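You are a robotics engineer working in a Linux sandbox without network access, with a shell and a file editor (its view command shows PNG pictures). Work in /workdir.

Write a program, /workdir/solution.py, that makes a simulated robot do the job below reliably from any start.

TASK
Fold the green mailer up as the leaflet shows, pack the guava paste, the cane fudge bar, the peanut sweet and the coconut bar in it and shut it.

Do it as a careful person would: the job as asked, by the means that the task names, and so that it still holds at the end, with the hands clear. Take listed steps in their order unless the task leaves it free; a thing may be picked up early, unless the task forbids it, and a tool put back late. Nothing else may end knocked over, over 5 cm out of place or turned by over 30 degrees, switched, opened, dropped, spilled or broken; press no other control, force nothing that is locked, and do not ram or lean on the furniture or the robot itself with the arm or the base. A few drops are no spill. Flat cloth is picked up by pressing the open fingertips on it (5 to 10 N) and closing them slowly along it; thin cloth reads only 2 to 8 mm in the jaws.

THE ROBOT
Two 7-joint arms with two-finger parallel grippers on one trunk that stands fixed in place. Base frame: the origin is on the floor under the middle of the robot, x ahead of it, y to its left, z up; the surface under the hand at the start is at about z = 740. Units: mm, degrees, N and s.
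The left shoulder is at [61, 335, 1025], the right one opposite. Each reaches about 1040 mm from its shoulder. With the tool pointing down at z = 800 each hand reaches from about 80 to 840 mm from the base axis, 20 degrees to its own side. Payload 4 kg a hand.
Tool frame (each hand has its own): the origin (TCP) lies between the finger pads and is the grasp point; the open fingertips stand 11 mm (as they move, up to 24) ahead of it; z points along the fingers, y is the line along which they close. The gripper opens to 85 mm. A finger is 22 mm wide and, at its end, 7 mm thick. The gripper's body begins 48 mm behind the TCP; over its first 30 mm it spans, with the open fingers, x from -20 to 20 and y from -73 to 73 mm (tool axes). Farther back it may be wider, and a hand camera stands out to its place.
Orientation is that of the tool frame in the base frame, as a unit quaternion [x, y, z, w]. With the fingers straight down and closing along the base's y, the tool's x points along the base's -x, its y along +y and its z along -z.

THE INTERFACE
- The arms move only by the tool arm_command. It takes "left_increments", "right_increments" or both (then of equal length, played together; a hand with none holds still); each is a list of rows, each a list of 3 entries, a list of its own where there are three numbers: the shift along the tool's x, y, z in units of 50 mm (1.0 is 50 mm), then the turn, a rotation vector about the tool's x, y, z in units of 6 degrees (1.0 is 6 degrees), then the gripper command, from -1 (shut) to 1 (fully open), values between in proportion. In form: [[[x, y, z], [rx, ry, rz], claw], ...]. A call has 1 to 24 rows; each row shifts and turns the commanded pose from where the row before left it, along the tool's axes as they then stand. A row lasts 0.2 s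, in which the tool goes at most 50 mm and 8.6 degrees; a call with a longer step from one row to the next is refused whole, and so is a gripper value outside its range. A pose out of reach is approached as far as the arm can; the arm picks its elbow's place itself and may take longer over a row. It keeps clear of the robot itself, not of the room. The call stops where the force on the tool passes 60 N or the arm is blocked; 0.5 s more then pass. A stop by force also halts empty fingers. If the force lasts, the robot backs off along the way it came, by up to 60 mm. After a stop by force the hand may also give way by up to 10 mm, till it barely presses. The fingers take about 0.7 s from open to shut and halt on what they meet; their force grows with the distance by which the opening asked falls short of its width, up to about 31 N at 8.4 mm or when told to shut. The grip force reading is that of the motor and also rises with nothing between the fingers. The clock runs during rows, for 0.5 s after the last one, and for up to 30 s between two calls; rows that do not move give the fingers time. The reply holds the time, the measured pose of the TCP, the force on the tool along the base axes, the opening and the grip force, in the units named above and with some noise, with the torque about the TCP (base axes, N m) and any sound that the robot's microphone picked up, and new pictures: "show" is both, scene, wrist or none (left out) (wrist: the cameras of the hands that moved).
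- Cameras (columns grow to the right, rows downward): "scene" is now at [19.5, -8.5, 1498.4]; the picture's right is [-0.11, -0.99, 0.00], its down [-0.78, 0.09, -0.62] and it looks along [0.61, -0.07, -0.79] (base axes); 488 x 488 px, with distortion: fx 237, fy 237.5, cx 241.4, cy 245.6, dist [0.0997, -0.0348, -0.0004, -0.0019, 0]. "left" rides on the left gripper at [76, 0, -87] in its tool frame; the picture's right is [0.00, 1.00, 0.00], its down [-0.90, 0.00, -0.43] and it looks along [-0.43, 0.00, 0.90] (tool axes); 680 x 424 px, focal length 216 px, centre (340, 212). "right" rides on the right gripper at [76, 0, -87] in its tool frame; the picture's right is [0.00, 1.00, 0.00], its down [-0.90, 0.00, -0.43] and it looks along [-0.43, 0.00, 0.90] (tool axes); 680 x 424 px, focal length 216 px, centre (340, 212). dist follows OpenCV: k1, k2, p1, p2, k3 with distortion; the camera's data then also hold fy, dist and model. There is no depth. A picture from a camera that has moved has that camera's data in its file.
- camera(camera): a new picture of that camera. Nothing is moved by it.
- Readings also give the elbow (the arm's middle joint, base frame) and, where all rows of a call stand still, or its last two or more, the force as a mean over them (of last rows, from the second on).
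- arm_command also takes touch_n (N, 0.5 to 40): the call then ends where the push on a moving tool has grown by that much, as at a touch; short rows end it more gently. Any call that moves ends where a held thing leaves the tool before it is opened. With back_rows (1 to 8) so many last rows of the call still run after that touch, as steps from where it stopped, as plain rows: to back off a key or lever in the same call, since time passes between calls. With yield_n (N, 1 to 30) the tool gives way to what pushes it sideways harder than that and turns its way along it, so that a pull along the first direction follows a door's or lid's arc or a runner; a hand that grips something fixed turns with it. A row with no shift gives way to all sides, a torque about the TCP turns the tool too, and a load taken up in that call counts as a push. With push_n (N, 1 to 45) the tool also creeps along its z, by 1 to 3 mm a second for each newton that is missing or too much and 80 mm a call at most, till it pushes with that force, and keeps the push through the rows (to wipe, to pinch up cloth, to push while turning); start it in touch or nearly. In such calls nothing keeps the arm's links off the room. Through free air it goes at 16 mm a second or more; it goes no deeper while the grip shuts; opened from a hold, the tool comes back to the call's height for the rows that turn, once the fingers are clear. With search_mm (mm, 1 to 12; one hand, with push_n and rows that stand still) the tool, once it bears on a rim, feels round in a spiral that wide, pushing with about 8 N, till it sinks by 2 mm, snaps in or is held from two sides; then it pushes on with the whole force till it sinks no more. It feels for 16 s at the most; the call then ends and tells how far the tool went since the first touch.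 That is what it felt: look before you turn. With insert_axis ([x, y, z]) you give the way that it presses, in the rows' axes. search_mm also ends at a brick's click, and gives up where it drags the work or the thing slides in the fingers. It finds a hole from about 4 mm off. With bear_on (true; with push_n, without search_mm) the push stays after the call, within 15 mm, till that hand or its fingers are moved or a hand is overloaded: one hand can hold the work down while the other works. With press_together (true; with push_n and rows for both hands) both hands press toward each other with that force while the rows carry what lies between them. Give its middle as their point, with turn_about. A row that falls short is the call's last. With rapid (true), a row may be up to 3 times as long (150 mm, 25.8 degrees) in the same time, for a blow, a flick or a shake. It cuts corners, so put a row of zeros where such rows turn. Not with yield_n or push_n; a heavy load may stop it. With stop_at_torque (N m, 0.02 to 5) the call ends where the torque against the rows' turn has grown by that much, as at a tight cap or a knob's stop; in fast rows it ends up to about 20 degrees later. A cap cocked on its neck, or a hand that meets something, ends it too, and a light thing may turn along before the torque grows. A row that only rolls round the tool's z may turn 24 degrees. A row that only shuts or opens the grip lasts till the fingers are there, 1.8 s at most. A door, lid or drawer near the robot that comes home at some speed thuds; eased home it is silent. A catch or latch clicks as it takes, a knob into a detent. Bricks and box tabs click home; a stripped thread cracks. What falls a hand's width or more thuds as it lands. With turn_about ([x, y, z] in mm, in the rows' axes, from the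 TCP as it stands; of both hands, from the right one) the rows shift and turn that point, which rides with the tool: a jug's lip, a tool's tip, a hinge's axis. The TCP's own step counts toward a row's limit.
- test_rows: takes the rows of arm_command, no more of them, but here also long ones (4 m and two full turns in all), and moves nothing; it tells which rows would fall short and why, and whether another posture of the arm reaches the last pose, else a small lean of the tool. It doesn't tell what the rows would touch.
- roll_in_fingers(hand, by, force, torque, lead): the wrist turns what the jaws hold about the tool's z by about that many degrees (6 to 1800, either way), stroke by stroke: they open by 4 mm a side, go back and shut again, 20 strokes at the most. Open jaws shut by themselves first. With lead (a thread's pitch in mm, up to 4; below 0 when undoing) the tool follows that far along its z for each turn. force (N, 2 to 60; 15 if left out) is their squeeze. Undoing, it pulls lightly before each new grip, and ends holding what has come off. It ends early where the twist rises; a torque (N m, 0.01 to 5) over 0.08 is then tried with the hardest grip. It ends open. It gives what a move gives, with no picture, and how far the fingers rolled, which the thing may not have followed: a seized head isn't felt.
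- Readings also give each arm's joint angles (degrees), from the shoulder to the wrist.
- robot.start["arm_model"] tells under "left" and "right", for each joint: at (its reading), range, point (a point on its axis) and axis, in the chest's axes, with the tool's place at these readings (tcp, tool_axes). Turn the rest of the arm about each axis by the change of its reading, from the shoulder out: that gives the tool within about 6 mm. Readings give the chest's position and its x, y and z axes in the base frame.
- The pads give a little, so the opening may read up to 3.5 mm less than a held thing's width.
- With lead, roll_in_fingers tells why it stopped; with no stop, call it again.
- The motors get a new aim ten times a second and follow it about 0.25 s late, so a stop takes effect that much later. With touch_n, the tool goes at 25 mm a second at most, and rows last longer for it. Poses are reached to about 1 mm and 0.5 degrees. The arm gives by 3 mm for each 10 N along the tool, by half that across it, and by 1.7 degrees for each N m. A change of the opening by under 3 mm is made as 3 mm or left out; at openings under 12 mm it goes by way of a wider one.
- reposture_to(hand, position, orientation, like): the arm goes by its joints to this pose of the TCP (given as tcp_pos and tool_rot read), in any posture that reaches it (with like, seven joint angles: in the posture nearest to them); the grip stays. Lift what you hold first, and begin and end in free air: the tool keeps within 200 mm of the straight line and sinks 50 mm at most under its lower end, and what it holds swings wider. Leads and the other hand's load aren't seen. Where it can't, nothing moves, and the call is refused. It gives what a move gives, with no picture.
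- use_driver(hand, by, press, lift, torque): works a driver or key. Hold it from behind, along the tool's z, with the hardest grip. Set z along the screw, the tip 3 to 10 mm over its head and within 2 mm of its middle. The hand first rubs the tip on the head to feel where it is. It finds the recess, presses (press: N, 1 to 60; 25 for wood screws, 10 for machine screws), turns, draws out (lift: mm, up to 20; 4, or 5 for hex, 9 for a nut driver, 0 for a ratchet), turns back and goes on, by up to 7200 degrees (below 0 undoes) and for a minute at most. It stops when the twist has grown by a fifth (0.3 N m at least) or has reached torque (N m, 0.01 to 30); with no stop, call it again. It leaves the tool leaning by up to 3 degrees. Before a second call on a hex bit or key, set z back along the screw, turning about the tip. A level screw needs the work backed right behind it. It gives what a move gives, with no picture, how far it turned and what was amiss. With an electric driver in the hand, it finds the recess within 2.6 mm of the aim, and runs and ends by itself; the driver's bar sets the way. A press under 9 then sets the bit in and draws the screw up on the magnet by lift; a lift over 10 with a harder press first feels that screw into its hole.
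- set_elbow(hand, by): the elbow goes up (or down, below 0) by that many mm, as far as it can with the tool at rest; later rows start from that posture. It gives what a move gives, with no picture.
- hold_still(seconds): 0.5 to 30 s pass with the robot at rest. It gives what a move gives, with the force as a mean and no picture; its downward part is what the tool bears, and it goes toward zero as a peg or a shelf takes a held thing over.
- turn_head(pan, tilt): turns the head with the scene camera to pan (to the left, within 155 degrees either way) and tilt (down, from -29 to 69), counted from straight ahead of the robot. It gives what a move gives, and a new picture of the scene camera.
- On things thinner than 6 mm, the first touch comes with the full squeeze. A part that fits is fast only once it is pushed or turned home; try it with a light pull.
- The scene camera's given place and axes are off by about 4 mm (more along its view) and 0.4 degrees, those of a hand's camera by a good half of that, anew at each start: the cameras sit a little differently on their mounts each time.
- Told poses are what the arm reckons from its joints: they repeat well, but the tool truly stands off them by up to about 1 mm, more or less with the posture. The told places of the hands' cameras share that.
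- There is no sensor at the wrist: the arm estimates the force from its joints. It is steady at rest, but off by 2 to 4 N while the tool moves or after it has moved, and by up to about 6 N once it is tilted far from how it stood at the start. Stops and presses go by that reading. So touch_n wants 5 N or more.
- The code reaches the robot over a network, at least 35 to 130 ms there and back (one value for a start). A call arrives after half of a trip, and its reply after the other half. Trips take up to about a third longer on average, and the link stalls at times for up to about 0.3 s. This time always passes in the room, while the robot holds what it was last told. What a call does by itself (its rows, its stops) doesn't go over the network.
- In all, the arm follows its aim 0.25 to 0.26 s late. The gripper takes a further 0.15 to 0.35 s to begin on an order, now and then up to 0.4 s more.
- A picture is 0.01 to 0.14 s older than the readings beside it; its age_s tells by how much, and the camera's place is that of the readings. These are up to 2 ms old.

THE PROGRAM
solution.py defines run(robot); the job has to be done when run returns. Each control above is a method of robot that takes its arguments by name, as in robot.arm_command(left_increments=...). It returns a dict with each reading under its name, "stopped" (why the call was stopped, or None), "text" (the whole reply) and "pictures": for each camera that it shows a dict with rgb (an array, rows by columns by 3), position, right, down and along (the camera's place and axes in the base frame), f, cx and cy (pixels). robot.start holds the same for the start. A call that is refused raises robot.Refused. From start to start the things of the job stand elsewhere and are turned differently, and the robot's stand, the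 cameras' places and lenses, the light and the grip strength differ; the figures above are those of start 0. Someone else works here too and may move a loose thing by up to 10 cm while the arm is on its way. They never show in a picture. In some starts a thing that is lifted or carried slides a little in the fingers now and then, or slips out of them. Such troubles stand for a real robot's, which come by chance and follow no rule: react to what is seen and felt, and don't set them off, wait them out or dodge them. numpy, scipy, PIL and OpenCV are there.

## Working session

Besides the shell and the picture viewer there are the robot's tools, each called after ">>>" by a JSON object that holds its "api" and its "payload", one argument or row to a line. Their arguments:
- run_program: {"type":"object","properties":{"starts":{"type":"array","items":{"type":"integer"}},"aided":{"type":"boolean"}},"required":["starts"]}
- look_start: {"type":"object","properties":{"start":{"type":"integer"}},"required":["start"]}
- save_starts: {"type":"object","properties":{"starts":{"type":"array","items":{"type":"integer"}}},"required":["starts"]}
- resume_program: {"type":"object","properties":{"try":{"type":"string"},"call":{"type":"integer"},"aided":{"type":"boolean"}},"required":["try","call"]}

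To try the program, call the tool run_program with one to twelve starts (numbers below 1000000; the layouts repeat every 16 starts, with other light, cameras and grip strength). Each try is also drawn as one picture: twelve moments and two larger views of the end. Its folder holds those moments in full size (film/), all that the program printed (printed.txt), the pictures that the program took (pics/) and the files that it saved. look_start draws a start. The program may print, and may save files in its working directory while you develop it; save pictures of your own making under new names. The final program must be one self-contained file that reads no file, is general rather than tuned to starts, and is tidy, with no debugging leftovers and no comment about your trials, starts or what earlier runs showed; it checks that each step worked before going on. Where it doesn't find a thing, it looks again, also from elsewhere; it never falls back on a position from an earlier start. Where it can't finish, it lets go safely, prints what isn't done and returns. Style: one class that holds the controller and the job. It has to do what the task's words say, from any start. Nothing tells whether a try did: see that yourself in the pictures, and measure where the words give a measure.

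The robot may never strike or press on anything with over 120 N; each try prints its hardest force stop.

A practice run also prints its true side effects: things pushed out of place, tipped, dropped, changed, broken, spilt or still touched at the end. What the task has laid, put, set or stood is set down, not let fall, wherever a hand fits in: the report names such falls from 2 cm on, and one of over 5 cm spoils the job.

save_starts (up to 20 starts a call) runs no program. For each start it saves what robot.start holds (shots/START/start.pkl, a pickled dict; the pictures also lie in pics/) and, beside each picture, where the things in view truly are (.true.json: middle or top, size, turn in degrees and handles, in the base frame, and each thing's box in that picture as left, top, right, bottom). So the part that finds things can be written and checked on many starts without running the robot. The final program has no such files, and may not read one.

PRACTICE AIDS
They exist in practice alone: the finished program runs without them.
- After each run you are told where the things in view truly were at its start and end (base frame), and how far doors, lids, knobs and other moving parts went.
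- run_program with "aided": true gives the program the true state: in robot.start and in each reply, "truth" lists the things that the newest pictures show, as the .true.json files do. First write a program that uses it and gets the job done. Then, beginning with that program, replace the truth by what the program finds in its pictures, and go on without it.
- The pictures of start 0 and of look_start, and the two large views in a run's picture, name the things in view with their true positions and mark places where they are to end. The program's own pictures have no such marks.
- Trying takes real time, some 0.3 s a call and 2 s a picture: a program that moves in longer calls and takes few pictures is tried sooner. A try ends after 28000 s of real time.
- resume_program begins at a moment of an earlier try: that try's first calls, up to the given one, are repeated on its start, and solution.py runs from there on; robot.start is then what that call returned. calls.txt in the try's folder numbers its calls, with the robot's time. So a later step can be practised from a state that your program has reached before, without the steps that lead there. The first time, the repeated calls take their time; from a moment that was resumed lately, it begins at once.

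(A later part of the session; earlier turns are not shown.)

```bash
cd /workdir; sed -n 1,420p solution.py
```

```text
"""Fold the green mailer, pack the four sweets in it and shut it.

Box coordinates: u runs along the mailer's long side, v from its front wall to its lid and h up from the
table. A hand, and the side of the box that it works on, is k = 1 (right) or k = -1 (left).
"""
from contextlib import suppress

import cv2
import numpy as np
from scipy.linalg import block_diag
from scipy.optimize import minimize
from scipy.spatial.transform import Rotation

HANDS = {1: 'right', -1: 'left'}
CAMERAS = ('scene', 'left', 'right')
MOUNT_SPREAD = {'scene': (4, 0.4), 'left': (2.3, 0.25), 'right': (2.3, 0.25)}  # mm and degrees
TABLE = 740.0
WOOD = np.float32([1.32, 1, 0.75])  # the table's red, green and blue in neutral light
UP = np.array([0.0, 0.0, 1.0])
DOWN = np.diag([-1.0, 1.0, -1.0])  # fingers down, closing along y, camera toward the robot
ELBOW_OUT = [-35, 38, -75, 88, 35, 84, 138]  # joint angles to start work from
ELBOW_OUT_CAMERA_IN = [-25, 70, -92, 65, 68, 97, 40]
SHOULDER = np.array([61, 335, 1025])
WRIST = 310  # from the TCP back to the wrist
ARM = 705  # from the shoulder to the wrist, nearly stretched
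SKIN = 1.25  # half the card's thickness
TIP = 24.2  # the shut fingertips stand this far ahead of the TCP
CREASE_TIME = 16  # seconds that a wall is held overbent, so that it springs back to upright
HALF_SHUT = 56  # the lid's angle while the tuck flap is folded
SHUT_HEIGHT = 55.5  # of the shut lid near its front edge
PIVOT = (0, 48)  # the middle of the flat blank
WORK_ZONE = [(-245, 245, 15, 122), (0, 290, 122, 232)]  # the table that the hands need while they fold

# The hand as balls (x, y, z, radius) in its tool frame, and the open box as blocks (middle, half size).
HAND_SHAPE = [(0, 0, -100, 55), (0, 0, -170, 58), (0, 0, -245, 58), (0, 0, -320, 60),
              (78, 0, -98, 34), (-42, 0, -100, 28),
              *[(x, side * y, z, radius) for side in (1, -1)
                for x, y, z, radius in ((58, 25, -158, 42), (0, 50, -66, 36), (0, 48, -28, 28))]]
OPEN_BOX = [((0, 0, 0), (97, 60, 60)), ((0, 55, 0), (131, 15, 160)), ((0, 55, 0), (80, 22, 218))]

# The die-cut blank. Panel: (parent, point on its crease, axis of the crease, outline).
PANELS = {
    'base': (None, None, None, [(-93, -54), (93, -54), (93, 54), (-93, 54)]),
    'front': ('base', (0, -54), (-1, 0), [(-89.5, -111.5), (89.5, -111.5), (89.5, -54), (-89.5, -54)]),
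    'back': ('base', (0, 54), (1, 0), [(-89.5, 54), (89.5, 54), (89.5, 112), (-89.5, 112)]),
    'lid': ('back', (0, 112), (1, 0), [(-83, 112), (83, 112), (83, 217), (-83, 217)]),
    'tuck': ('lid', (0, 217), (1, 0), [(-77.5, 217), (77.5, 217), (77.5, 249), (71.5, 261.5), (58, 268),
                                       (-58, 268), (-71.5, 261.5), (-77.5, 249)]),
}
EAR = [(89.5, 57), (136, 57), (139, 61), (139, 93), (114.5, 107.5), (89.5, 109)]
SIDE = {
    'front ear': ('front', 89.5, [(u, -v) for u, v in EAR]),
    'back ear': ('back', 89.5, EAR),
    'outer': ('base', 93, [(93, -55), (151, -55), (151, 55), (93, 55)]),
    'top': ('outer', 151, [(151, -51), (158, -51), (158, 51), (151, 51)]),
    'inner': ('top', 158, [(158, -51), (213.5, -48), (213.5, 48), (158, 51)]),
    'wing': ('lid', 83, [(83, 113), (98, 119), (110, 129), (122.5, 144), (130.5, 159), (130.5, 192), (83, 209.5)]),
}
PANELS.update({(name, k): ((parent, k) if parent in SIDE else parent, (crease * k, 0), (0, -k),
                           [(u * k, v) for u, v in outline])
               for k in HANDS for name, (parent, crease, outline) in SIDE.items()})
EARS = [(name, k) for name in ('back ear', 'front ear') for k in HANDS]
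LID = ('lid', 'tuck', ('wing', 1), ('wing', -1))

# Sweet: length, width, height, whether its wrapper is dark with light print, and the ranges of its top's
# redness (log r/g) and yellowness (log gg/rb) against the table's. In glare a sweet can pass for one that
# comes later in this list.
SWEETS = {
    'guava paste': (66, 40, 20, True, (0.0, 3.0), (-3.0, -0.3)),
    'cane fudge bar': (64, 38, 20, True, (-0.17, 0.17), (-0.22, 0.35)),
    'peanut sweet': (58, 38, 18, False, (-0.35, 0.12), (0.07, 3.0)),
    'coconut bar': (68, 34, 18, False, (-0.45, -0.13), (-0.15, 0.1)),
}


def sind(angle):
    return np.sin(np.radians(angle))


def cosd(angle):
    return np.cos(np.radians(angle))


def wrap(angle, period=360):
    return (angle + period / 2) % period - period / 2


def rot(axis, angle):
    """Matrix of a turn by angle degrees about axis."""
    return cv2.Rodrigues(np.asarray(axis, float) * np.radians(angle) / np.linalg.norm(axis))[0]


def reach(opening):
    """How far the fingertips stand ahead of the TCP at this opening."""
    return np.sqrt(57.5 ** 2 - (opening / 2 - 5.5) ** 2) - 33


class Job:
    """The controller and the job. A step that can't be finished raises RuntimeError."""

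    def __init__(self, robot):
        self.robot = robot
        self.state = robot.start
        self.aim = {k: self.pose(k) for k in HANDS}
        self.grip = {k: min(85.0, self.width(k)) for k in HANDS}
        self.mount = {camera: np.zeros(6) for camera in CAMERAS}
        self.mount_certainty = np.eye(18)
        self.gains = {}
        self.box = np.zeros(3)
        self.angles = dict.fromkeys(PANELS, 0.0)
        self.rim, self.face = self.samples()
        self.sweets = {}
        self.packed = []
        self.piles = dict.fromkeys((-1, 1), 2 * SKIN)
        self.edge = None
        self.table_views = []
        self.clicks = 0
        self.working = 1

    def pose(self, k):
        hand = HANDS[k]
        return (np.array(self.state[hand + '_tcp_pos'], float),
                Rotation.from_quat(self.state[hand + '_tool_rot']).as_matrix())

    def width(self, k):
        return float(self.state[HANDS[k] + '_gripper_width'])

    # ---------------------------------------------------------------- moving

    def note(self, reply):
        self.state = reply
        self.clicks += reply['text'].count('click')

    def path(self, k, way, step, turn):
        """One pose a row through the waypoints (position, orientation, opening); what is left out stays."""
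        now, poses = (*self.aim[k], self.grip[k]), []
        for point in way:
            goal = [old if new is None else new for old, new in zip(now, (*point, None, None))]
            shift = np.asarray(goal[0], float) - now[0]
            twist = Rotation.from_matrix(now[1].T @ goal[1]).as_rotvec()
            count = int(max(np.linalg.norm(shift) / step, np.degrees(np.linalg.norm(twist)) / turn) - 1e-6) + 1
            poses += [(now[0] + shift * i / count, now[1] @ cv2.Rodrigues(twist * i / count)[0], goal[2])
                      for i in range(1, count + 1)]
            now = poses[-1]
        return poses or [now]

    def row(self, k, position, orientation, opening):
        last_position, last_orientation = self.aim[k]
        self.aim[k], self.grip[k] = (position, orientation), opening
        return [(last_orientation.T @ (position - last_position) / 50).round(6).tolist(),
                (Rotation.from_matrix(last_orientation.T @ orientation).as_rotvec(degrees=True) / 6).round(6).tolist(),
                float(np.clip(opening / 42.5 - 1, -1, 1))]

    def move_both(self, ways, step=45, turn=8, rest=0, loaded=False, **options):
        """Play each hand's waypoints together, step mm and turn degrees a row, then rest so many rows.

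        Returns False where a touch ended the move or, in a loaded move, the load left the fingers.
        """
        paths = {k: self.path(k, way, step, turn) for k, way in ways.items()}
        count = max(map(len, paths.values())) + rest
        paths = {k: poses + poses[-1:] * (count - len(poses)) for k, poses in paths.items()}
        for first in range(0, count, 24):
            rows = {HANDS[k] + '_increments': [self.row(k, *pose) for pose in poses[first:first + 24]]
                    for k, poses in paths.items()}
            self.note(self.robot.arm_command(**rows, **options))
            stopped, text = self.state['stopped'], self.state['text']
            if not stopped and 'short by' not in text:
                continue
            aimed, self.aim = self.aim, {k: self.pose(k) for k in HANDS}
            if stopped and 'held thing' in text and not loaded:
                done = first + int(text.split('in row ')[1].split()[0].strip(':,')) - 1
                rest_of_way = {k: paths[k][done:] if k in paths else [aimed[k]] for k in HANDS}
                return self.move_both(rest_of_way, max(step, 25), turn, **options)
            if stopped and ('held thing' in text or 'touch_n' in options):
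                return False
            raise RuntimeError(stopped or 'a pose is out of reach')
        return True

    def move(self, k, *way, **options):
        self.working = k
        return self.move_both({k: way}, **options)

    def wait(self, seconds):
        self.note(self.robot.hold_still(seconds=seconds))

    def raised(self, k, by):
        return (self.aim[k][0] + UP * by,)

    def drawn_back(self, k, by):
        return (self.aim[k][0] - self.aim[k][1][:, 2] * by,)

    def reposture(self, k, orientation, like):
        """Turn the hand and bring its arm's joints near to like: where it is or, failing that, a little aside."""
        start = self.aim[k][0]
        for aside in ((0, 0, 0), (60, 0, 0), (0, -60 * k, 40), (-40, -30 * k, 60), (70, -80 * k, 0)):
            if any(aside):
                self.move(k, (start + aside,))
            try:
                self.state = self.robot.reposture_to(hand=HANDS[k], position=(start + aside).tolist(), like=like,
                                                     orientation=Rotation.from_matrix(orientation).as_quat().tolist())
            except self.robot.Refused:
                continue
            self.aim[k] = start + aside, orientation
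            return
        raise RuntimeError('the arm finds no way to its working posture')

    def go_home(self):
        """Both hands high over the table's sides, fingers down, each arm with its elbow out and its wrist unwound."""
        self.move_both({k: [self.raised(k, max(0, TABLE + 200 - self.aim[k][0][2])),
                            (np.array([520, -330 * k, 1070]),)] for k in HANDS})
        for k in HANDS:
            self.reposture(k, DOWN, ELBOW_OUT)

    def withdraw(self):
        """Let go and bring the hands clear: first the working one, while the other still holds the box."""
        for k in (self.working, -self.working):
            opening = min(85, max(self.grip[k], self.width(k) + 22)) if self.width(k) > 1.5 else None
            self.move(k, (*self.pose(k), opening), step=8, rest=4)
            self.move(k, self.raised(k, 3))
            with suppress(RuntimeError):  # as far as the arm can
                self.move(k, self.drawn_back(k, 90), step=15)
        self.go_home()

    # ---------------------------------------------------------------- poses in box coordinates

    def axes(self):
        return rot(UP, self.box[2])

    def at(self, u, v, h):
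        return np.array([*self.box[:2], TABLE]) + self.axes() @ [u, v, h]

    def local(self, k):
        return self.axes().T @ (self.pose(k)[0] - self.at(0, 0, 0))

    def shifted(self, k, u, v, h):
        return (self.aim[k][0] + self.axes() @ [u, v, h],)

    def lean(self, k, tilt=0, toward=0, yaw=0):
        """Fingers down and closing along u, the wrist leaning by tilt toward an azimuth (0 outward, 90 the lid)."""
        axis = [-sind(toward), k * cosd(toward), 0]
        return self.axes() @ rot(axis, tilt) @ rot(UP, 90 + k * yaw) @ DOWN

    def tip_at(self, u, v, h, orientation, opening=0):
        """The waypoint that puts the middle of the fingertips at a point."""
        return self.at(u, v, h) - orientation[:, 2] * reach(opening), orientation, opening

    def touch(self, point, into, orientation):
        """The waypoint at which the shut fingertips touch the plane through point, going along into."""
        normal = self.axes() @ into
        x, y, z = orientation.T @ normal
        proud = 11 * abs(x) + max(7 * abs(y), 12 * abs(y) - 6 * z)
        return self.at(*point) - orientation[:, 2] * TIP - normal * proud, orientation, 0

    def perch(self, k):
        """The waypoint beside the box from which the hand's camera looks down on it."""
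        return self.tip_at(215 * k, 50, 135, self.lean(k, 15))

    # ---------------------------------------------------------------- pictures

    def picture(self, camera):
        return self.view(camera, self.robot.camera(camera=camera)['pictures'][camera])

    def colour_balance(self, view):
        """The gains that take a camera's colour cast away, from the brown of the table in its view."""
        colours = self.from_above(view, 'rgb', np.arange(480.0, 760, 4), np.arange(-400.0, 400, 4), 0).reshape(-1, 3)
        brown = colours[(colours[:, 0] > colours[:, 1]) & (colours[:, 1] > colours[:, 2] + 5)]
        if not len(brown):
            raise RuntimeError('the table is not in view')
        return WOOD / np.median(brown / brown[:, [1]], 0)

    def view(self, camera, picture):
        """A picture with its camera's data and with what in it is green card and what is table."""
        view = dict(camera=camera, rgb=np.asarray(picture['rgb'], np.float32),
                    place=np.array(picture['position'], float),
                    axes=np.array([picture['right'], picture['down'], picture['along']], float),
                    focal=np.array([picture['f'], picture.get('fy', picture['f'])], float),
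                    centre=np.array([picture['cx'], picture['cy']]) - 0.5, lens=picture.get('dist'))
        if camera not in self.gains:
            self.gains[camera] = self.colour_balance(view)
        rgb = view['rgb'] * self.gains[camera]
        red, green, blue = cv2.split(cv2.GaussianBlur(rgb, (0, 0), 0.8))
        tint = (green - red) / (green + red + 12)
        wood = (tint < -0.04) & (red > blue + 14)
        return dict(view, rgb=rgb, contrast=rgb[..., 1] - rgb[..., 0],
                    green=((tint > 0.06) & (green > blue + 2)).astype(np.float32),
                    wood=wood.astype(np.float32), table=np.median(rgb[wood] if wood.any() else rgb[0], 0))

    def project(self, view, points, mount=None):
        """Pixels and depths of points. mount: how the camera sits off its told place (mm) and axes (degrees)."""
        mount = self.mount[view['camera']] if mount is None else mount
        local = ((points - view['place']) @ view['axes'].T - mount[:3]) @ cv2.Rodrigues(np.radians(mount[3:]))[0]
        depth = local[..., 2]
        x, y = np.moveaxis(np.clip(local[..., :2] / np.maximum(depth, 1)[..., None], -20, 20), -1, 0)
        if view['lens'] is not None:
            k1, k2, p1, p2, k3 = view['lens']
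            r = np.minimum(x * x + y * y, 2.5)
            gain = 1 + r * (k1 + r * (k2 + r * k3))
            x, y = x * gain + 2 * p1 * x * y + p2 * (r + 2 * x * x), y * gain + p1 * (r + 2 * y * y) + 2 * p2 * x * y
        pixels = np.stack([x, y], -1) * view['focal'] + view['centre']
        return pixels, depth

    @staticmethod
    def read(image, pixels):
        """The image's values at an array (rows, columns, 2) of pixels, zero outside it."""
        return cv2.remap(image, pixels.astype(np.float32), None, cv2.INTER_LINEAR)

    def from_above(self, view, layer, xs, ys, height):
        """A layer of the view, laid on a level plane: rows along xs, columns along ys."""
        grid = np.stack(np.broadcast_arrays(xs[:, None], ys[None], TABLE + height), -1)
        pixels, depth = self.project(view, grid)
        pixels[depth < 10] = -9
        return self.read(view[layer], pixels)

    # ---------------------------------------------------------------- finding the mailer

    @staticmethod
    def samples():
        """Points along the panels' outlines (panel, point, outward normal) and on their faces (panel, point)."""
        rim, face = [], []
        for index, (*_, outline) in enumerate(PANELS.values()):
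            corners = np.array(outline, float)
            for a, b in zip(corners, np.roll(corners, -1, 0)):
                length = np.linalg.norm(b - a)
                normal = np.array([b[1] - a[1], a[0] - b[0]]) / length
                normal *= np.sign(normal @ (a - corners.mean(0)))
                count = int(length // 5) + 1
                rim += [(index, *(a + (b - a) * (i + 0.5) / count), 0, *normal, 0) for i in range(count)]
            contour = corners.astype(np.float32)
            face += [(index, u, v, 0) for u in range(-209, 212, 22) for v in range(-99, 269, 22)
                     if cv2.pointPolygonTest(contour, (u, v), True) > 2]
        rim, face = np.array(rim), np.array(face, float)
        return (rim[:, 0].astype(int), rim[:, 1:4], rim[:, 4:]), (face[:, 0].astype(int), face[:, 1:])

    @staticmethod
    def fold(box, angles):
        """Turn and shift of each panel, for a box pose (x, y, yaw) and the creases' angles."""
        placed = {'base': (rot(UP, box[2]), np.array([box[0], box[1], TABLE + SKIN]))}
        for name, (parent, point, axis, _) in list(PANELS.items())[1:]:
            turn, shift = placed[parent]
            bend, point = rot([*axis, 0], angles[name]), np.array([*point, 0.0])
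            placed[name] = turn @ bend, shift + turn @ (point - bend @ point)
        return [np.array(part) for part in zip(*placed.values())]

    def outline(self, folded, pick=slice(None)):
        """Points of the panels' outlines, and the outward normals there."""
        panel, point, normal = (part[pick] for part in self.rim)
        turn, shift = folded[0][panel], folded[1][panel]
        return np.einsum('nij,nj->ni', turn, point + 0.5 * normal) + shift, np.einsum('nij,nj->ni', turn, normal)

    def silhouette(self, view, folded):
        pixels, depth = self.project(view, self.outline(folded)[0])
        mask = np.zeros(view['green'].shape, np.uint8)
        for index in range(len(PANELS)):
            corners = pixels[(self.rim[0] == index) & (depth > 10)]
            if len(corners) > 2:
                cv2.fillPoly(mask, [np.round(corners * 8).astype(np.int32)], 1, shift=3)
        return mask

    def match(self, view, folded, window):
        """Where the picture turns from green to wood, within window mm of the expected silhouette."""
        points, normals = self.outline(folded)
        pixels, depth = self.project(view, points)
        along = np.cross(folded[0][self.rim[0]][:, :, 2], normals)
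        across = (self.project(view, points + along)[0] - pixels) @ [[0, 1], [-1, 0]]
        across /= np.linalg.norm(across, axis=1)[:, None] + 1e-9
        across *= np.sign(np.sum(across * (self.project(view, points + normals)[0] - pixels), 1))[:, None]
        covered = self.read(self.silhouette(view, folded), pixels[:, None] + across[:, None] * [[-2.5], [2], [4]])
        pick = np.flatnonzero((depth > 40) & (covered[:, 0] > 0) & (covered[:, 1:].max(1) == 0))
        if not len(pick):
            return pick, pixels[pick], across[pick], depth[pick]
        pixels, across, scale = pixels[pick], across[pick], depth[pick] / view['focal'][0]
        offsets = np.arange(-30, 30.1, 0.5)
        line = pixels[:, None] + across[:, None] * offsets[:, None]
        inside = np.float32([[0, 1, 1, 1, 1, 0, 0, 0, 0, 0, 0, 0, 0]]) / 4
        contrast = self.read(view['contrast'], line)
        step = cv2.filter2D(contrast, -1, np.float32([[1, 2, 3, 3, 2, 0, -2, -3, -3, -2, -1]]) / 11)
        clear = ((cv2.filter2D(self.read(view['green'], line), -1, inside) > 0.6)
                 & (cv2.filter2D(self.read(view['wood'], line), -1, inside[:, ::-1]) > 0.6))
        far = np.abs(offsets) / np.clip(window / scale, 2, 26)[:, None]
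        peak = (step >= np.roll(step, 1, 1)) & (step > np.roll(step, -1, 1))
        score = step * (clear & peak & (far < 1)) * (1 - 0.5 * far)
        rows = np.flatnonzero(score.max(1) > 8)
        best = score.argmax(1)[rows]
        before, at, after = (step[rows, best + i] for i in (-1, 0, 1))
        offset = offsets[best] + 0.25 * (before - after) / (before - 2 * at + after)
        return pick[rows], pixels[rows] + across[rows] * offset[:, None], across[rows], scale[rows]

    def fit(self, views, loose=(), calibrate=False):
        """Fit the box pose and the loose creases to the green outline. Returns how uncertain the pose is left (mm).

        To calibrate is to fit the cameras' mounts as well, adding to what earlier pictures told of them.
        """
        cameras = CAMERAS if calibrate else ()
        spread = np.r_[10, 10, 5, [6] * len(loose), np.repeat([MOUNT_SPREAD[camera] for camera in cameras], 3)]
        prior = np.r_[self.box, [self.angles[name] for name in loose],
                      np.ravel([self.mount[camera] for camera in cameras])]
        known = block_diag(np.eye(3 + len(loose)), *[self.mount_certainty] * calibrate)

        def unpack(x):
            mounts = dict(zip(cameras, x[3 + len(loose):].reshape(-1, 6)))
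            return x[:3], {**self.angles, **dict(zip(loose, x[3:]))}, {**self.mount, **mounts}

        def misses(x):
            box, angles, mounts = unpack(x)
            folded, parts = self.fold(box, angles), []
            for view, (pick, seen, across, scale) in zip(views, matches):
                pixels = self.project(view, self.outline(folded, pick)[0], mounts[view['camera']])[0]
                parts.append(np.sum((pixels - seen) * across, 1) * scale / np.hypot(0.6, 0.4 * scale))
            return np.concatenate(parts)

        x = prior.copy()
        for window in (14, 8, 5, 3):
            box, angles, self.mount = unpack(x)
            matches = [self.match(view, self.fold(box, angles), window) for view in views]
            miss = misses(x)
            slope = np.array([(misses(x + 0.01 * spread * unit) - miss) / 0.01 for unit in np.eye(len(x))]).T
            change = np.zeros(len(x))
            for softness in np.geomspace(window, window / 3, 6):
                weight = 0.25 / (1 + ((miss + slope @ change) / softness) ** 2) ** 2
                normal = slope.T @ (slope * weight[:, None]) + known
```

>>> {"api": "run_program", "payload": {
  "starts": [216,217,218,220,221,222,223,224,225,226,227,228]
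}}

```text
start 216: the program ran to its end; ended at 720 s after 426 calls; force stops 0; side effects: none; picture: runs/066_start216/film.png
truly, at the start (base frame, mm): green mailer middle [578.0, -11.0, 741.0], turned -53.0 degrees; guava paste middle [803.0, 299.0, 750.0], turned -64.0 degrees; green mailer inside top [582.0, -8.0, 743.0], turned -53.0 degrees; cane fudge bar middle [596.0, 225.0, 750.0], turned 68.0 degrees; peanut sweet middle [599.0, -327.0, 749.0], turned 136.0 degrees; coconut bar middle [471.0, -269.0, 749.0], turned -103.0 degrees; green mailer left inner wall middle [467.0, 139.0, 741.0], turned to 0.0 degrees (shut 90.0, open 0.0); green mailer left wall top middle [486.0, 113.0, 741.0], turned to 0.0 degrees (shut 90.0, open 0.0); green mailer left back ear middle [576.0, 129.0, 741.0], turned to 0.0 degrees (shut 90.0, open 0.0); green mailer left outer wall middle [505.0, 87.0, 741.0], turned to -0.0 degrees (shut 90.0, open 0.0); green mailer left lid wing middle [649.0, 171.0, 741.0], turned to 0.0 degrees (shut 90.0, open 0.0); green mailer left front ear middle [445.0, 32.0, 741.0], turned to -0.0 degrees (shut 90.0, open 0.0); green mailer right front ear middle [581.0, -151.0, 741.0], turned to -0.0 degrees (shut 90.0, open 0.0); green mailer back wall middle [645.0, 39.0, 741.0], turned to -0.0 degrees (shut 90.0, open 0.0); green mailer lid middle [710.0, 88.0, 741.0], turned to -0.0 degrees (shut 90.0, open 0.0); green mailer front wall middle [512.0, -60.0, 741.0], turned to 0.0 degrees (shut 90.0, open 0.0)
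truly, at the end (base frame, mm): green mailer left wall top middle [592.0, 89.0, 799.0], turned to 90.5 degrees (shut 90.0, open 0.0); green mailer right wall top middle [598.0, -91.0, 799.0], turned to 93.7 degrees (shut 90.0, open 0.0); green mailer left outer wall middle [592.0, 92.0, 771.0], turned to 89.5 degrees (shut 90.0, open 0.0); green mailer right outer wall middle [598.0, -95.0, 771.0], turned to 89.5 degrees (shut 90.0, open 0.0); green mailer left lid wing middle [593.0, 81.0, 776.0], turned to 88.9 degrees (shut 90.0, open 0.0); green mailer right lid wing middle [599.0, -83.0, 776.0], turned to 88.9 degrees (shut 90.0, open 0.0); green mailer left inner wall middle [592.0, 85.0, 771.0], turned to 88.8 degrees (shut 90.0, open 0.0); green mailer right inner wall middle [598.0, -87.0, 771.0], turned to 85.6 degrees (shut 90.0, open 0.0); green mailer lid middle [596.0, -1.0, 797.0], turned to 91.5 degrees (shut 90.0, open 0.0); green mailer back wall middle [648.0, 1.0, 771.0], turned to 91.0 degrees (shut 90.0, open 0.0); green mailer front wall middle [541.0, -3.0, 770.0], turned to 89.3 degrees (shut 90.0, open 0.0); green mailer tuck flap middle [544.0, -3.0, 769.0], turned to 88.1 degrees (shut 90.0, open 0.0); clothes brush middle [560.0, -620.0, 755.0], turned -82.0 degrees
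truly, parts that move: green mailer left inner wall turns from 90 (shut) to 0 (open) degrees: 0 at the start, 0 to 108.6 on the way, 88.8 at the end; green mailer left wall top turns from 90 (shut) to 0 (open) degrees: 0 at the start, 0 to 98.2 on the way, 90.5 at the end; green mailer left back ear turns from 90 (shut) to 0 (open) degrees: 0 at the start, -27.9 to 169.7 on the way, 89.5 at the end; green mailer left outer wall turns from 90 (shut) to 0 (open) degrees: -0 at the start, -0 to 90.5 on the way, 89.5 at the end; green mailer left lid wing turns from 90 (shut) to 0 (open) degrees: 0 at the start, -0.5 to 92.7 on the way, 88.9 at the end; green mailer left front ear turns from 90 (shut) to 0 (open) degrees: -0 at the start, -27.7 to 169.7 on the way, 89.5 at the end; green mailer right front ear turns from 90 (shut) to 0 (open) degrees: -0 at the start, -27.7 to 171.7 on the way, 89.5 at the end; green mailer back wall turns from 90 (shut) to 0 (open) degrees: -0 at the start, -0.3 to 146.9 on the way, 91 at the end
The mailer is folded, packed and shut.

start 217: the program ran to its end; ended at 666 s after 362 calls; force stops 0; side effects: none; picture: runs/066_start217/film.png
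truly, at the start (base frame, mm): green mailer middle [582.0, 45.0, 741.0], turned -85.0 degrees; guava paste middle [639.0, 301.0, 750.0], turned -105.0 degrees; green mailer inside top [586.0, 46.0, 743.0], turned -85.0 degrees; cane fudge bar middle [461.0, 252.0, 750.0], turned 164.0 degrees; peanut sweet middle [744.0, -169.0, 749.0], turned -25.0 degrees; coconut bar middle [766.0, -373.0, 749.0], turned 6.0 degrees; green mailer left front ear middle [491.0, 152.0, 741.0], turned to -0.0 degrees (shut 90.0, open 0.0); green mailer left wall top middle [570.0, 200.0, 741.0], turned to 0.0 degrees (shut 90.0, open 0.0); green mailer left outer wall middle [572.0, 167.0, 741.0], turned to -0.0 degrees (shut 90.0, open 0.0); green mailer left inner wall middle [567.0, 231.0, 741.0], turned to 0.0 degrees (shut 90.0, open 0.0); green mailer right inner wall middle [597.0, -141.0, 741.0], turned to 0.0 degrees (shut 90.0, open 0.0); green mailer left back ear middle [654.0, 165.0, 741.0], turned to 0.0 degrees (shut 90.0, open 0.0); green mailer front wall middle [499.0, 39.0, 741.0], turned to 0.0 degrees (shut 90.0, open 0.0); green mailer right front ear middle [509.0, -74.0, 741.0], turned to -0.0 degrees (shut 90.0, open 0.0); green mailer right wall top middle [594.0, -109.0, 741.0], turned to 0.0 degrees (shut 90.0, open 0.0); green mailer right outer wall middle [592.0, -77.0, 741.0], turned to -0.0 degrees (shut 90.0, open 0.0)
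truly, at the end (base frame, mm): green mailer left wall top middle [591.0, 87.0, 799.0], turned to 92.0 degrees (shut 90.0, open 0.0); green mailer right wall top middle [595.0, -93.0, 799.0], turned to 93.1 degrees (shut 90.0, open 0.0); green mailer left outer wall middle [591.0, 90.0, 771.0], turned to 89.5 degrees (shut 90.0, open 0.0); green mailer right outer wall middle [595.0, -97.0, 771.0], turned to 89.5 degrees (shut 90.0, open 0.0); green mailer left lid wing middle [592.0, 79.0, 776.0], turned to 88.9 degrees (shut 90.0, open 0.0); green mailer right lid wing middle [595.0, -85.0, 776.0], turned to 88.9 degrees (shut 90.0, open 0.0); green mailer left inner wall middle [591.0, 83.0, 771.0], turned to 87.3 degrees (shut 90.0, open 0.0); green mailer right inner wall middle [595.0, -89.0, 771.0], turned to 86.2 degrees (shut 90.0, open 0.0); green mailer lid middle [594.0, -3.0, 797.0], turned to 91.5 degrees (shut 90.0, open 0.0); green mailer back wall middle [646.0, -2.0, 771.0], turned to 91.0 degrees (shut 90.0, open 0.0); green mailer front wall middle [539.0, -4.0, 770.0], turned to 89.3 degrees (shut 90.0, open 0.0); green mailer tuck flap middle [542.0, -4.0, 769.0], turned to 88.0 degrees (shut 90.0, open 0.0); leaflet middle [951.0, -74.0, 873.0], turned -88.0 degrees; clothes brush middle [560.0, -620.0, 755.0], turned -82.0 degrees
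truly, parts that move: green mailer left front ear turns from 90 (shut) to 0 (open) degrees: -0 at the start, -25.9 to 169.3 on the way, 89.5 at the end; green mailer left wall top turns from 90 (shut) to 0 (open) degrees: 0 at the start, 0 to 94.5 on the way, 92 at the end; green mailer left outer wall turns from 90 (shut) to 0 (open) degrees: -0 at the start, -0 to 90.5 on the way, 89.5 at the end; green mailer left inner wall turns from 90 (shut) to 0 (open) degrees: 0 at the start, 0 to 109.2 on the way, 87.3 at the end; green mailer right inner wall turns from 90 (shut) to 0 (open) degrees: 0 at the start, 0 to 108.9 on the way, 86.2 at the end; green mailer left back ear turns from 90 (shut) to 0 (open) degrees: 0 at the start, -26.5 to 169.5 on the way, 89.5 at the end; green mailer front wall turns from 90 (shut) to 0 (open) degrees: 0 at the start, -2.8 to 145.6 on the way, 89.3 at the end; green mailer right front ear turns from 90 (shut) to 0 (open) degrees: -0 at the start, -25.9 to 171.6 on the way, 89.5 at the end
The mailer is folded, packed and shut.

start 218: the program ran to its end; ended at 676 s after 380 calls; force stops 0; side effects: none; picture: runs/066_start218/film.png
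truly, at the start (base frame, mm): green mailer middle [569.0, -45.0, 741.0], turned -87.0 degrees; guava paste middle [524.0, 336.0, 750.0], turned -89.0 degrees; green mailer inside top [573.0, -44.0, 743.0], turned -87.0 degrees; cane fudge bar middle [772.0, 323.0, 750.0], turned -90.0 degrees; peanut sweet middle [505.0, -361.0, 749.0], turned 149.0 degrees; coconut bar middle [772.0, -266.0, 749.0], turned 136.0 degrees; green mailer right front ear middle [494.0, -163.0, 741.0], turned to -0.0 degrees (shut 90.0, open 0.0); green mailer right outer wall middle [576.0, -167.0, 741.0], turned to -0.0 degrees (shut 90.0, open 0.0); green mailer right wall top middle [578.0, -199.0, 741.0], turned to 0.0 degrees (shut 90.0, open 0.0); green mailer right inner wall middle [580.0, -231.0, 741.0], turned to 0.0 degrees (shut 90.0, open 0.0); green mailer left inner wall middle [559.0, 142.0, 741.0], turned to 0.0 degrees (shut 90.0, open 0.0); green mailer left wall top middle [561.0, 110.0, 741.0], turned to 0.0 degrees (shut 90.0, open 0.0); green mailer left outer wall middle [563.0, 78.0, 741.0], turned to -0.0 degrees (shut 90.0, open 0.0); green mailer left front ear middle [482.0, 64.0, 741.0], turned to -0.0 degrees (shut 90.0, open 0.0); green mailer front wall middle [487.0, -49.0, 741.0], turned to 0.0 degrees (shut 90.0, open 0.0); green mailer right back ear middle [657.0, -154.0, 741.0], turned to 0.0 degrees (shut 90.0, open 0.0)
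truly, at the end (base frame, mm): green mailer right wall top middle [598.0, -90.0, 800.0], turned to 89.5 degrees (shut 90.0, open 0.0); green mailer left wall top middle [594.0, 90.0, 800.0], turned to 87.4 degrees (shut 90.0, open 0.0); green mailer right outer wall middle [598.0, -93.0, 771.0], turned to 89.5 degrees (shut 90.0, open 0.0); green mailer left outer wall middle [594.0, 94.0, 771.0], turned to 89.5 degrees (shut 90.0, open 0.0); green mailer right lid wing middle [599.0, -82.0, 776.0], turned to 88.9 degrees (shut 90.0, open 0.0); green mailer right inner wall middle [598.0, -86.0, 771.0], turned to 89.8 degrees (shut 90.0, open 0.0); green mailer left lid wing middle [595.0, 83.0, 776.0], turned to 88.9 degrees (shut 90.0, open 0.0); green mailer left inner wall middle [594.0, 87.0, 771.0], turned to 91.9 degrees (shut 90.0, open 0.0); green mailer lid middle [597.0, 0.0, 797.0], turned to 91.5 degrees (shut 90.0, open 0.0); green mailer back wall middle [650.0, 1.0, 771.0], turned to 91.0 degrees (shut 90.0, open 0.0); green mailer front wall middle [542.0, -1.0, 770.0], turned to 89.3 degrees (shut 90.0, open 0.0); green mailer tuck flap middle [545.0, -1.0, 769.0], turned to 88.0 degrees (shut 90.0, open 0.0)
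truly, parts that move: green mailer right front ear turns from 90 (shut) to 0 (open) degrees: -0 at the start, -26.5 to 172 on the way, 89.5 at the end; green mailer right outer wall turns from 90 (shut) to 0 (open) degrees: -0 at the start, -0 to 90.4 on the way, 89.5 at the end; green mailer right wall top turns from 90 (shut) to 0 (open) degrees: 0 at the start, 0 to 99.2 on the way, 89.5 at the end; green mailer right inner wall turns from 90 (shut) to 0 (open) degrees: 0 at the start, 0 to 109.6 on the way, 89.8 at the end; green mailer left inner wall turns from 90 (shut) to 0 (open) degrees: 0 at the start, 0 to 108.8 on the way, 91.9 at the end; green mailer left wall top turns from 90 (shut) to 0 (open) degrees: 0 at the start, 0 to 97.5 on the way, 87.4 at the end; green mailer left outer wall turns from 90 (shut) to 0 (open) degrees: -0 at the start, -0 to 90.6 on the way, 89.5 at the end; green mailer left front ear turns from 90 (shut) to 0 (open) degrees: -0 at the start, -26.5 to 171.4 on the way, 89.5 at the end
The mailer is folded, packed and shut.

start 220: the program ran to its end; ended at 774 s after 487 calls; force stops 0; side effects: none; picture: runs/066_start220/film.png
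truly, at the start (base frame, mm): green mailer middle [676.0, -17.0, 741.0], turned 64.0 degrees; guava paste middle [493.0, 349.0, 750.0], turned -164.0 degrees; green mailer inside top [672.0, -15.0, 743.0], turned 64.0 degrees; cane fudge bar middle [612.0, 362.0, 750.0], turned -180.0 degrees; peanut sweet middle [726.0, -359.0, 749.0], turned -144.0 degrees; coconut bar middle [580.0, -304.0, 749.0], turned 105.0 degrees; green mailer right lid wing middle [572.0, 148.0, 741.0], turned to 0.0 degrees (shut 90.0, open 0.0); green mailer tuck flap middle [458.0, 88.0, 741.0], turned to -0.0 degrees (shut 90.0, open 0.0); green mailer lid middle [528.0, 54.0, 741.0], turned to -0.0 degrees (shut 90.0, open 0.0); green mailer right back ear middle [652.0, 121.0, 741.0], turned to 0.0 degrees (shut 90.0, open 0.0); green mailer back wall middle [601.0, 19.0, 741.0], turned to -0.0 degrees (shut 90.0, open 0.0); green mailer left lid wing middle [482.0, -38.0, 741.0], turned to 0.0 degrees (shut 90.0, open 0.0); green mailer right outer wall middle [729.0, 93.0, 741.0], turned to -0.0 degrees (shut 90.0, open 0.0); green mailer right wall top middle [743.0, 122.0, 741.0], turned to 0.0 degrees (shut 90.0, open 0.0); green mailer right inner wall middle [757.0, 151.0, 741.0], turned to 0.0 degrees (shut 90.0, open 0.0); green mailer left back ear middle [553.0, -84.0, 741.0], turned to 0.0 degrees (shut 90.0, open 0.0)
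truly, at the end (base frame, mm): green mailer left wall top middle [593.0, 88.0, 799.0], turned to 91.8 degrees (shut 90.0, open 0.0); green mailer right wall top middle [599.0, -92.0, 799.0], turned to 93.1 degrees (shut 90.0, open 0.0); green mailer left outer wall middle [593.0, 92.0, 771.0], turned to 89.5 degrees (shut 90.0, open 0.0); green mailer right outer wall middle [599.0, -95.0, 771.0], turned to 89.5 degrees (shut 90.0, open 0.0); green mailer left lid wing middle [594.0, 80.0, 776.0], turned to 88.9 degrees (shut 90.0, open 0.0); green mailer right lid wing middle [600.0, -84.0, 776.0], turned to 88.9 degrees (shut 90.0, open 0.0); green mailer left inner wall middle [593.0, 84.0, 771.0], turned to 87.5 degrees (shut 90.0, open 0.0); green mailer right inner wall middle [599.0, -88.0, 771.0], turned to 86.2 degrees (shut 90.0, open 0.0); green mailer lid middle [597.0, -2.0, 797.0], turned to 91.5 degrees (shut 90.0, open 0.0); green mailer back wall middle [649.0, 0.0, 771.0], turned to 91.0 degrees (shut 90.0, open 0.0); green mailer front wall middle [542.0, -4.0, 770.0], turned to 89.3 degrees (shut 90.0, open 0.0); green mailer tuck flap middle [545.0, -4.0, 769.0], turned to 88.0 degrees (shut 90.0, open 0.0); clothes brush middle [560.0, -620.0, 755.0], turned -82.0 degrees; leaflet middle [959.0, 84.0, 873.0], turned -91.0 degrees
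truly, parts that move: green mailer right lid wing turns from 90 (shut) to 0 (open) degrees: 0 at the start, 0 to 93 on the way, 88.9 at the end; green mailer tuck flap turns from 90 (shut) to 0 (open) degrees: -0 at the start, -1.7 to 112.2 on the way, 88 at the end; green mailer lid turns from 90 (shut) to 0 (open) degrees: -0 at the start, -10.2 to 91.5 on the way, 91.5 at the end; green mailer right back ear turns from 90 (shut) to 0 (open) degrees: 0 at the start, -27.3 to 169.4 on the way, 89.5 at the end; green mailer back wall turns from 90 (shut) to 0 (open) degrees: -0 at the start, -0.4 to 146.1 on the way, 91 at the end; green mailer left lid wing turns from 90 (shut) to 0 (open) degrees: 0 at the start, 0 to 92.2 on the way, 88.9 at the end; green mailer right outer wall turns from 90 (shut) to 0 (open) degrees: -0 at the start, -0 to 90.4 on the way, 89.5 at the end; green mailer right wall top turns from 90 (shut) to 0 (open) degrees: 0 at the start, 0 to 99.2 on the way, 93.1 at the end
The mailer is folded, packed and shut.

start 221: the program ran to its end; ended at 634 s after 373 calls; force stops 0; side effects: none; picture: runs/066_start221/film.png
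truly, at the start (base frame, mm): green mailer middle [543.0, -45.0, 741.0], turned -76.0 degrees; guava paste middle [697.0, 325.0, 750.0], turned 16.0 degrees; green mailer inside top [546.0, -44.0, 743.0], turned -76.0 degrees; cane fudge bar middle [565.0, 278.0, 750.0], turned 42.0 degrees; peanut sweet middle [735.0, -254.0, 749.0], turned 109.0 degrees; coconut bar middle [631.0, -357.0, 749.0], turned 172.0 degrees; green mailer left inner wall middle [498.0, 136.0, 741.0], turned to 0.0 degrees (shut 90.0, open 0.0); green mailer left wall top middle [505.0, 106.0, 741.0], turned to 0.0 degrees (shut 90.0, open 0.0); green mailer left outer wall middle [513.0, 74.0, 741.0], turned to -0.0 degrees (shut 90.0, open 0.0); green mailer right front ear middle [491.0, -175.0, 741.0], turned to -0.0 degrees (shut 90.0, open 0.0); green mailer left back ear middle [594.0, 85.0, 741.0], turned to 0.0 degrees (shut 90.0, open 0.0); green mailer right inner wall middle [587.0, -226.0, 741.0], turned to 0.0 degrees (shut 90.0, open 0.0); green mailer right wall top middle [580.0, -195.0, 741.0], turned to 0.0 degrees (shut 90.0, open 0.0); green mailer right outer wall middle [572.0, -164.0, 741.0], turned to -0.0 degrees (shut 90.0, open 0.0); green mailer left front ear middle [436.0, 46.0, 741.0], turned to -0.0 degrees (shut 90.0, open 0.0); green mailer left lid wing middle [678.0, 95.0, 741.0], turned to 0.0 degrees (shut 90.0, open 0.0)
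truly, at the end (base frame, mm): green mailer left wall top middle [590.0, 90.0, 799.0], turned to 92.2 degrees (shut 90.0, open 0.0); green mailer right wall top middle [596.0, -90.0, 800.0], turned to 89.1 degrees (shut 90.0, open 0.0); green mailer left outer wall middle [589.0, 94.0, 771.0], turned to 89.5 degrees (shut 90.0, open 0.0); green mailer right outer wall middle [597.0, -93.0, 771.0], turned to 89.5 degrees (shut 90.0, open 0.0); green mailer left lid wing middle [591.0, 83.0, 776.0], turned to 88.9 degrees (shut 90.0, open 0.0); green mailer left inner wall middle [590.0, 87.0, 771.0], turned to 87.1 degrees (shut 90.0, open 0.0); green mailer right lid wing middle [597.0, -82.0, 776.0], turned to 88.9 degrees (shut 90.0, open 0.0); green mailer right inner wall middle [596.0, -86.0, 771.0], turned to 90.2 degrees (shut 90.0, open 0.0); green mailer lid middle [594.0, 0.0, 797.0], turned to 91.5 degrees (shut 90.0, open 0.0); green mailer back wall middle [646.0, 2.0, 771.0], turned to 91.0 degrees (shut 90.0, open 0.0); green mailer front wall middle [539.0, -2.0, 770.0], turned to 89.3 degrees (shut 90.0, open 0.0); green mailer tuck flap middle [542.0, -2.0, 769.0], turned to 88.0 degrees (shut 90.0, open 0.0); leaflet middle [952.0, -51.0, 873.0], turned -86.0 degrees; clothes brush middle [560.0, -620.0, 755.0], turned -82.0 degrees
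truly, parts that move: green mailer left inner wall turns from 90 (shut) to 0 (open) degrees: 0 at the start, 0 to 109.6 on the way, 87.1 at the end; green mailer left wall top turns from 90 (shut) to 0 (open) degrees: 0 at the start, 0 to 96.2 on the way, 92.2 at the end; green mailer left outer wall turns from 90 (shut) to 0 (open) degrees: -0 at the start, -0 to 90.5 on the way, 89.5 at the end; green mailer right front ear turns from 90 (shut) to 0 (open) degrees: -0 at the start, -27.9 to 169 on the way, 89.5 at the end; green mailer left back ear turns from 90 (shut) to 0 (open) degrees: 0 at the start, -26.7 to 170.4 on the way, 89.5 at the end; green mailer right inner wall turns from 90 (shut) to 0 (open) degrees: 0 at the start, 0 to 107.2 on the way, 90.2 at the end; green mailer right wall top turns from 90 (shut) to 0 (open) degrees: 0 at the start, 0 to 99.2 on the way, 89.1 at the end; green mailer right outer wall turns from 90 (shut) to 0 (open) degrees: -0 at the start, -0 to 90.4 on the way, 89.5 at the end
The mailer is folded, packed and shut.

start 222: the program ran to its end; ended at 672 s after 364 calls; force stops 0; side effects: none; picture: runs/066_start222/film.png
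truly, at the start (base frame, mm): green mailer middle [588.0, -120.0, 741.0], turned -85.0 degrees; guava paste middle [763.0, 356.0, 750.0], turned 135.0 degrees; green mailer inside top [592.0, -120.0, 743.0], turned -85.0 degrees; cane fudge bar middle [690.0, 219.0, 750.0], turned 77.0 degrees; peanut sweet middle [570.0, -425.0, 749.0], turned -34.0 degrees; coconut bar middle [772.0, -330.0, 749.0], turned -166.0 degrees; green mailer right front ear middle [516.0, -240.0, 741.0], turned to -0.0 degrees (shut 90.0, open 0.0); green mailer front wall middle [505.0, -127.0, 741.0], turned to 0.0 degrees (shut 90.0, open 0.0); green mailer right outer wall middle [598.0, -242.0, 741.0], turned to -0.0 degrees (shut 90.0, open 0.0); green mailer right wall top middle [600.0, -274.0, 741.0], turned to 0.0 degrees (shut 90.0, open 0.0); green mailer left inner wall middle [572.0, 66.0, 741.0], turned to 0.0 degrees (shut 90.0, open 0.0); green mailer right inner wall middle [603.0, -306.0, 741.0], turned to 0.0 degrees (shut 90.0, open 0.0); green mailer left wall top middle [575.0, 34.0, 741.0], turned to 0.0 degrees (shut 90.0, open 0.0); green mailer left outer wall middle [577.0, 2.0, 741.0], turned to -0.0 degrees (shut 90.0, open 0.0); green mailer left front ear middle [497.0, -14.0, 741.0], turned to -0.0 degrees (shut 90.0, open 0.0); green mailer right back ear middle [678.0, -227.0, 741.0], turned to 0.0 degrees (shut 90.0, open 0.0)
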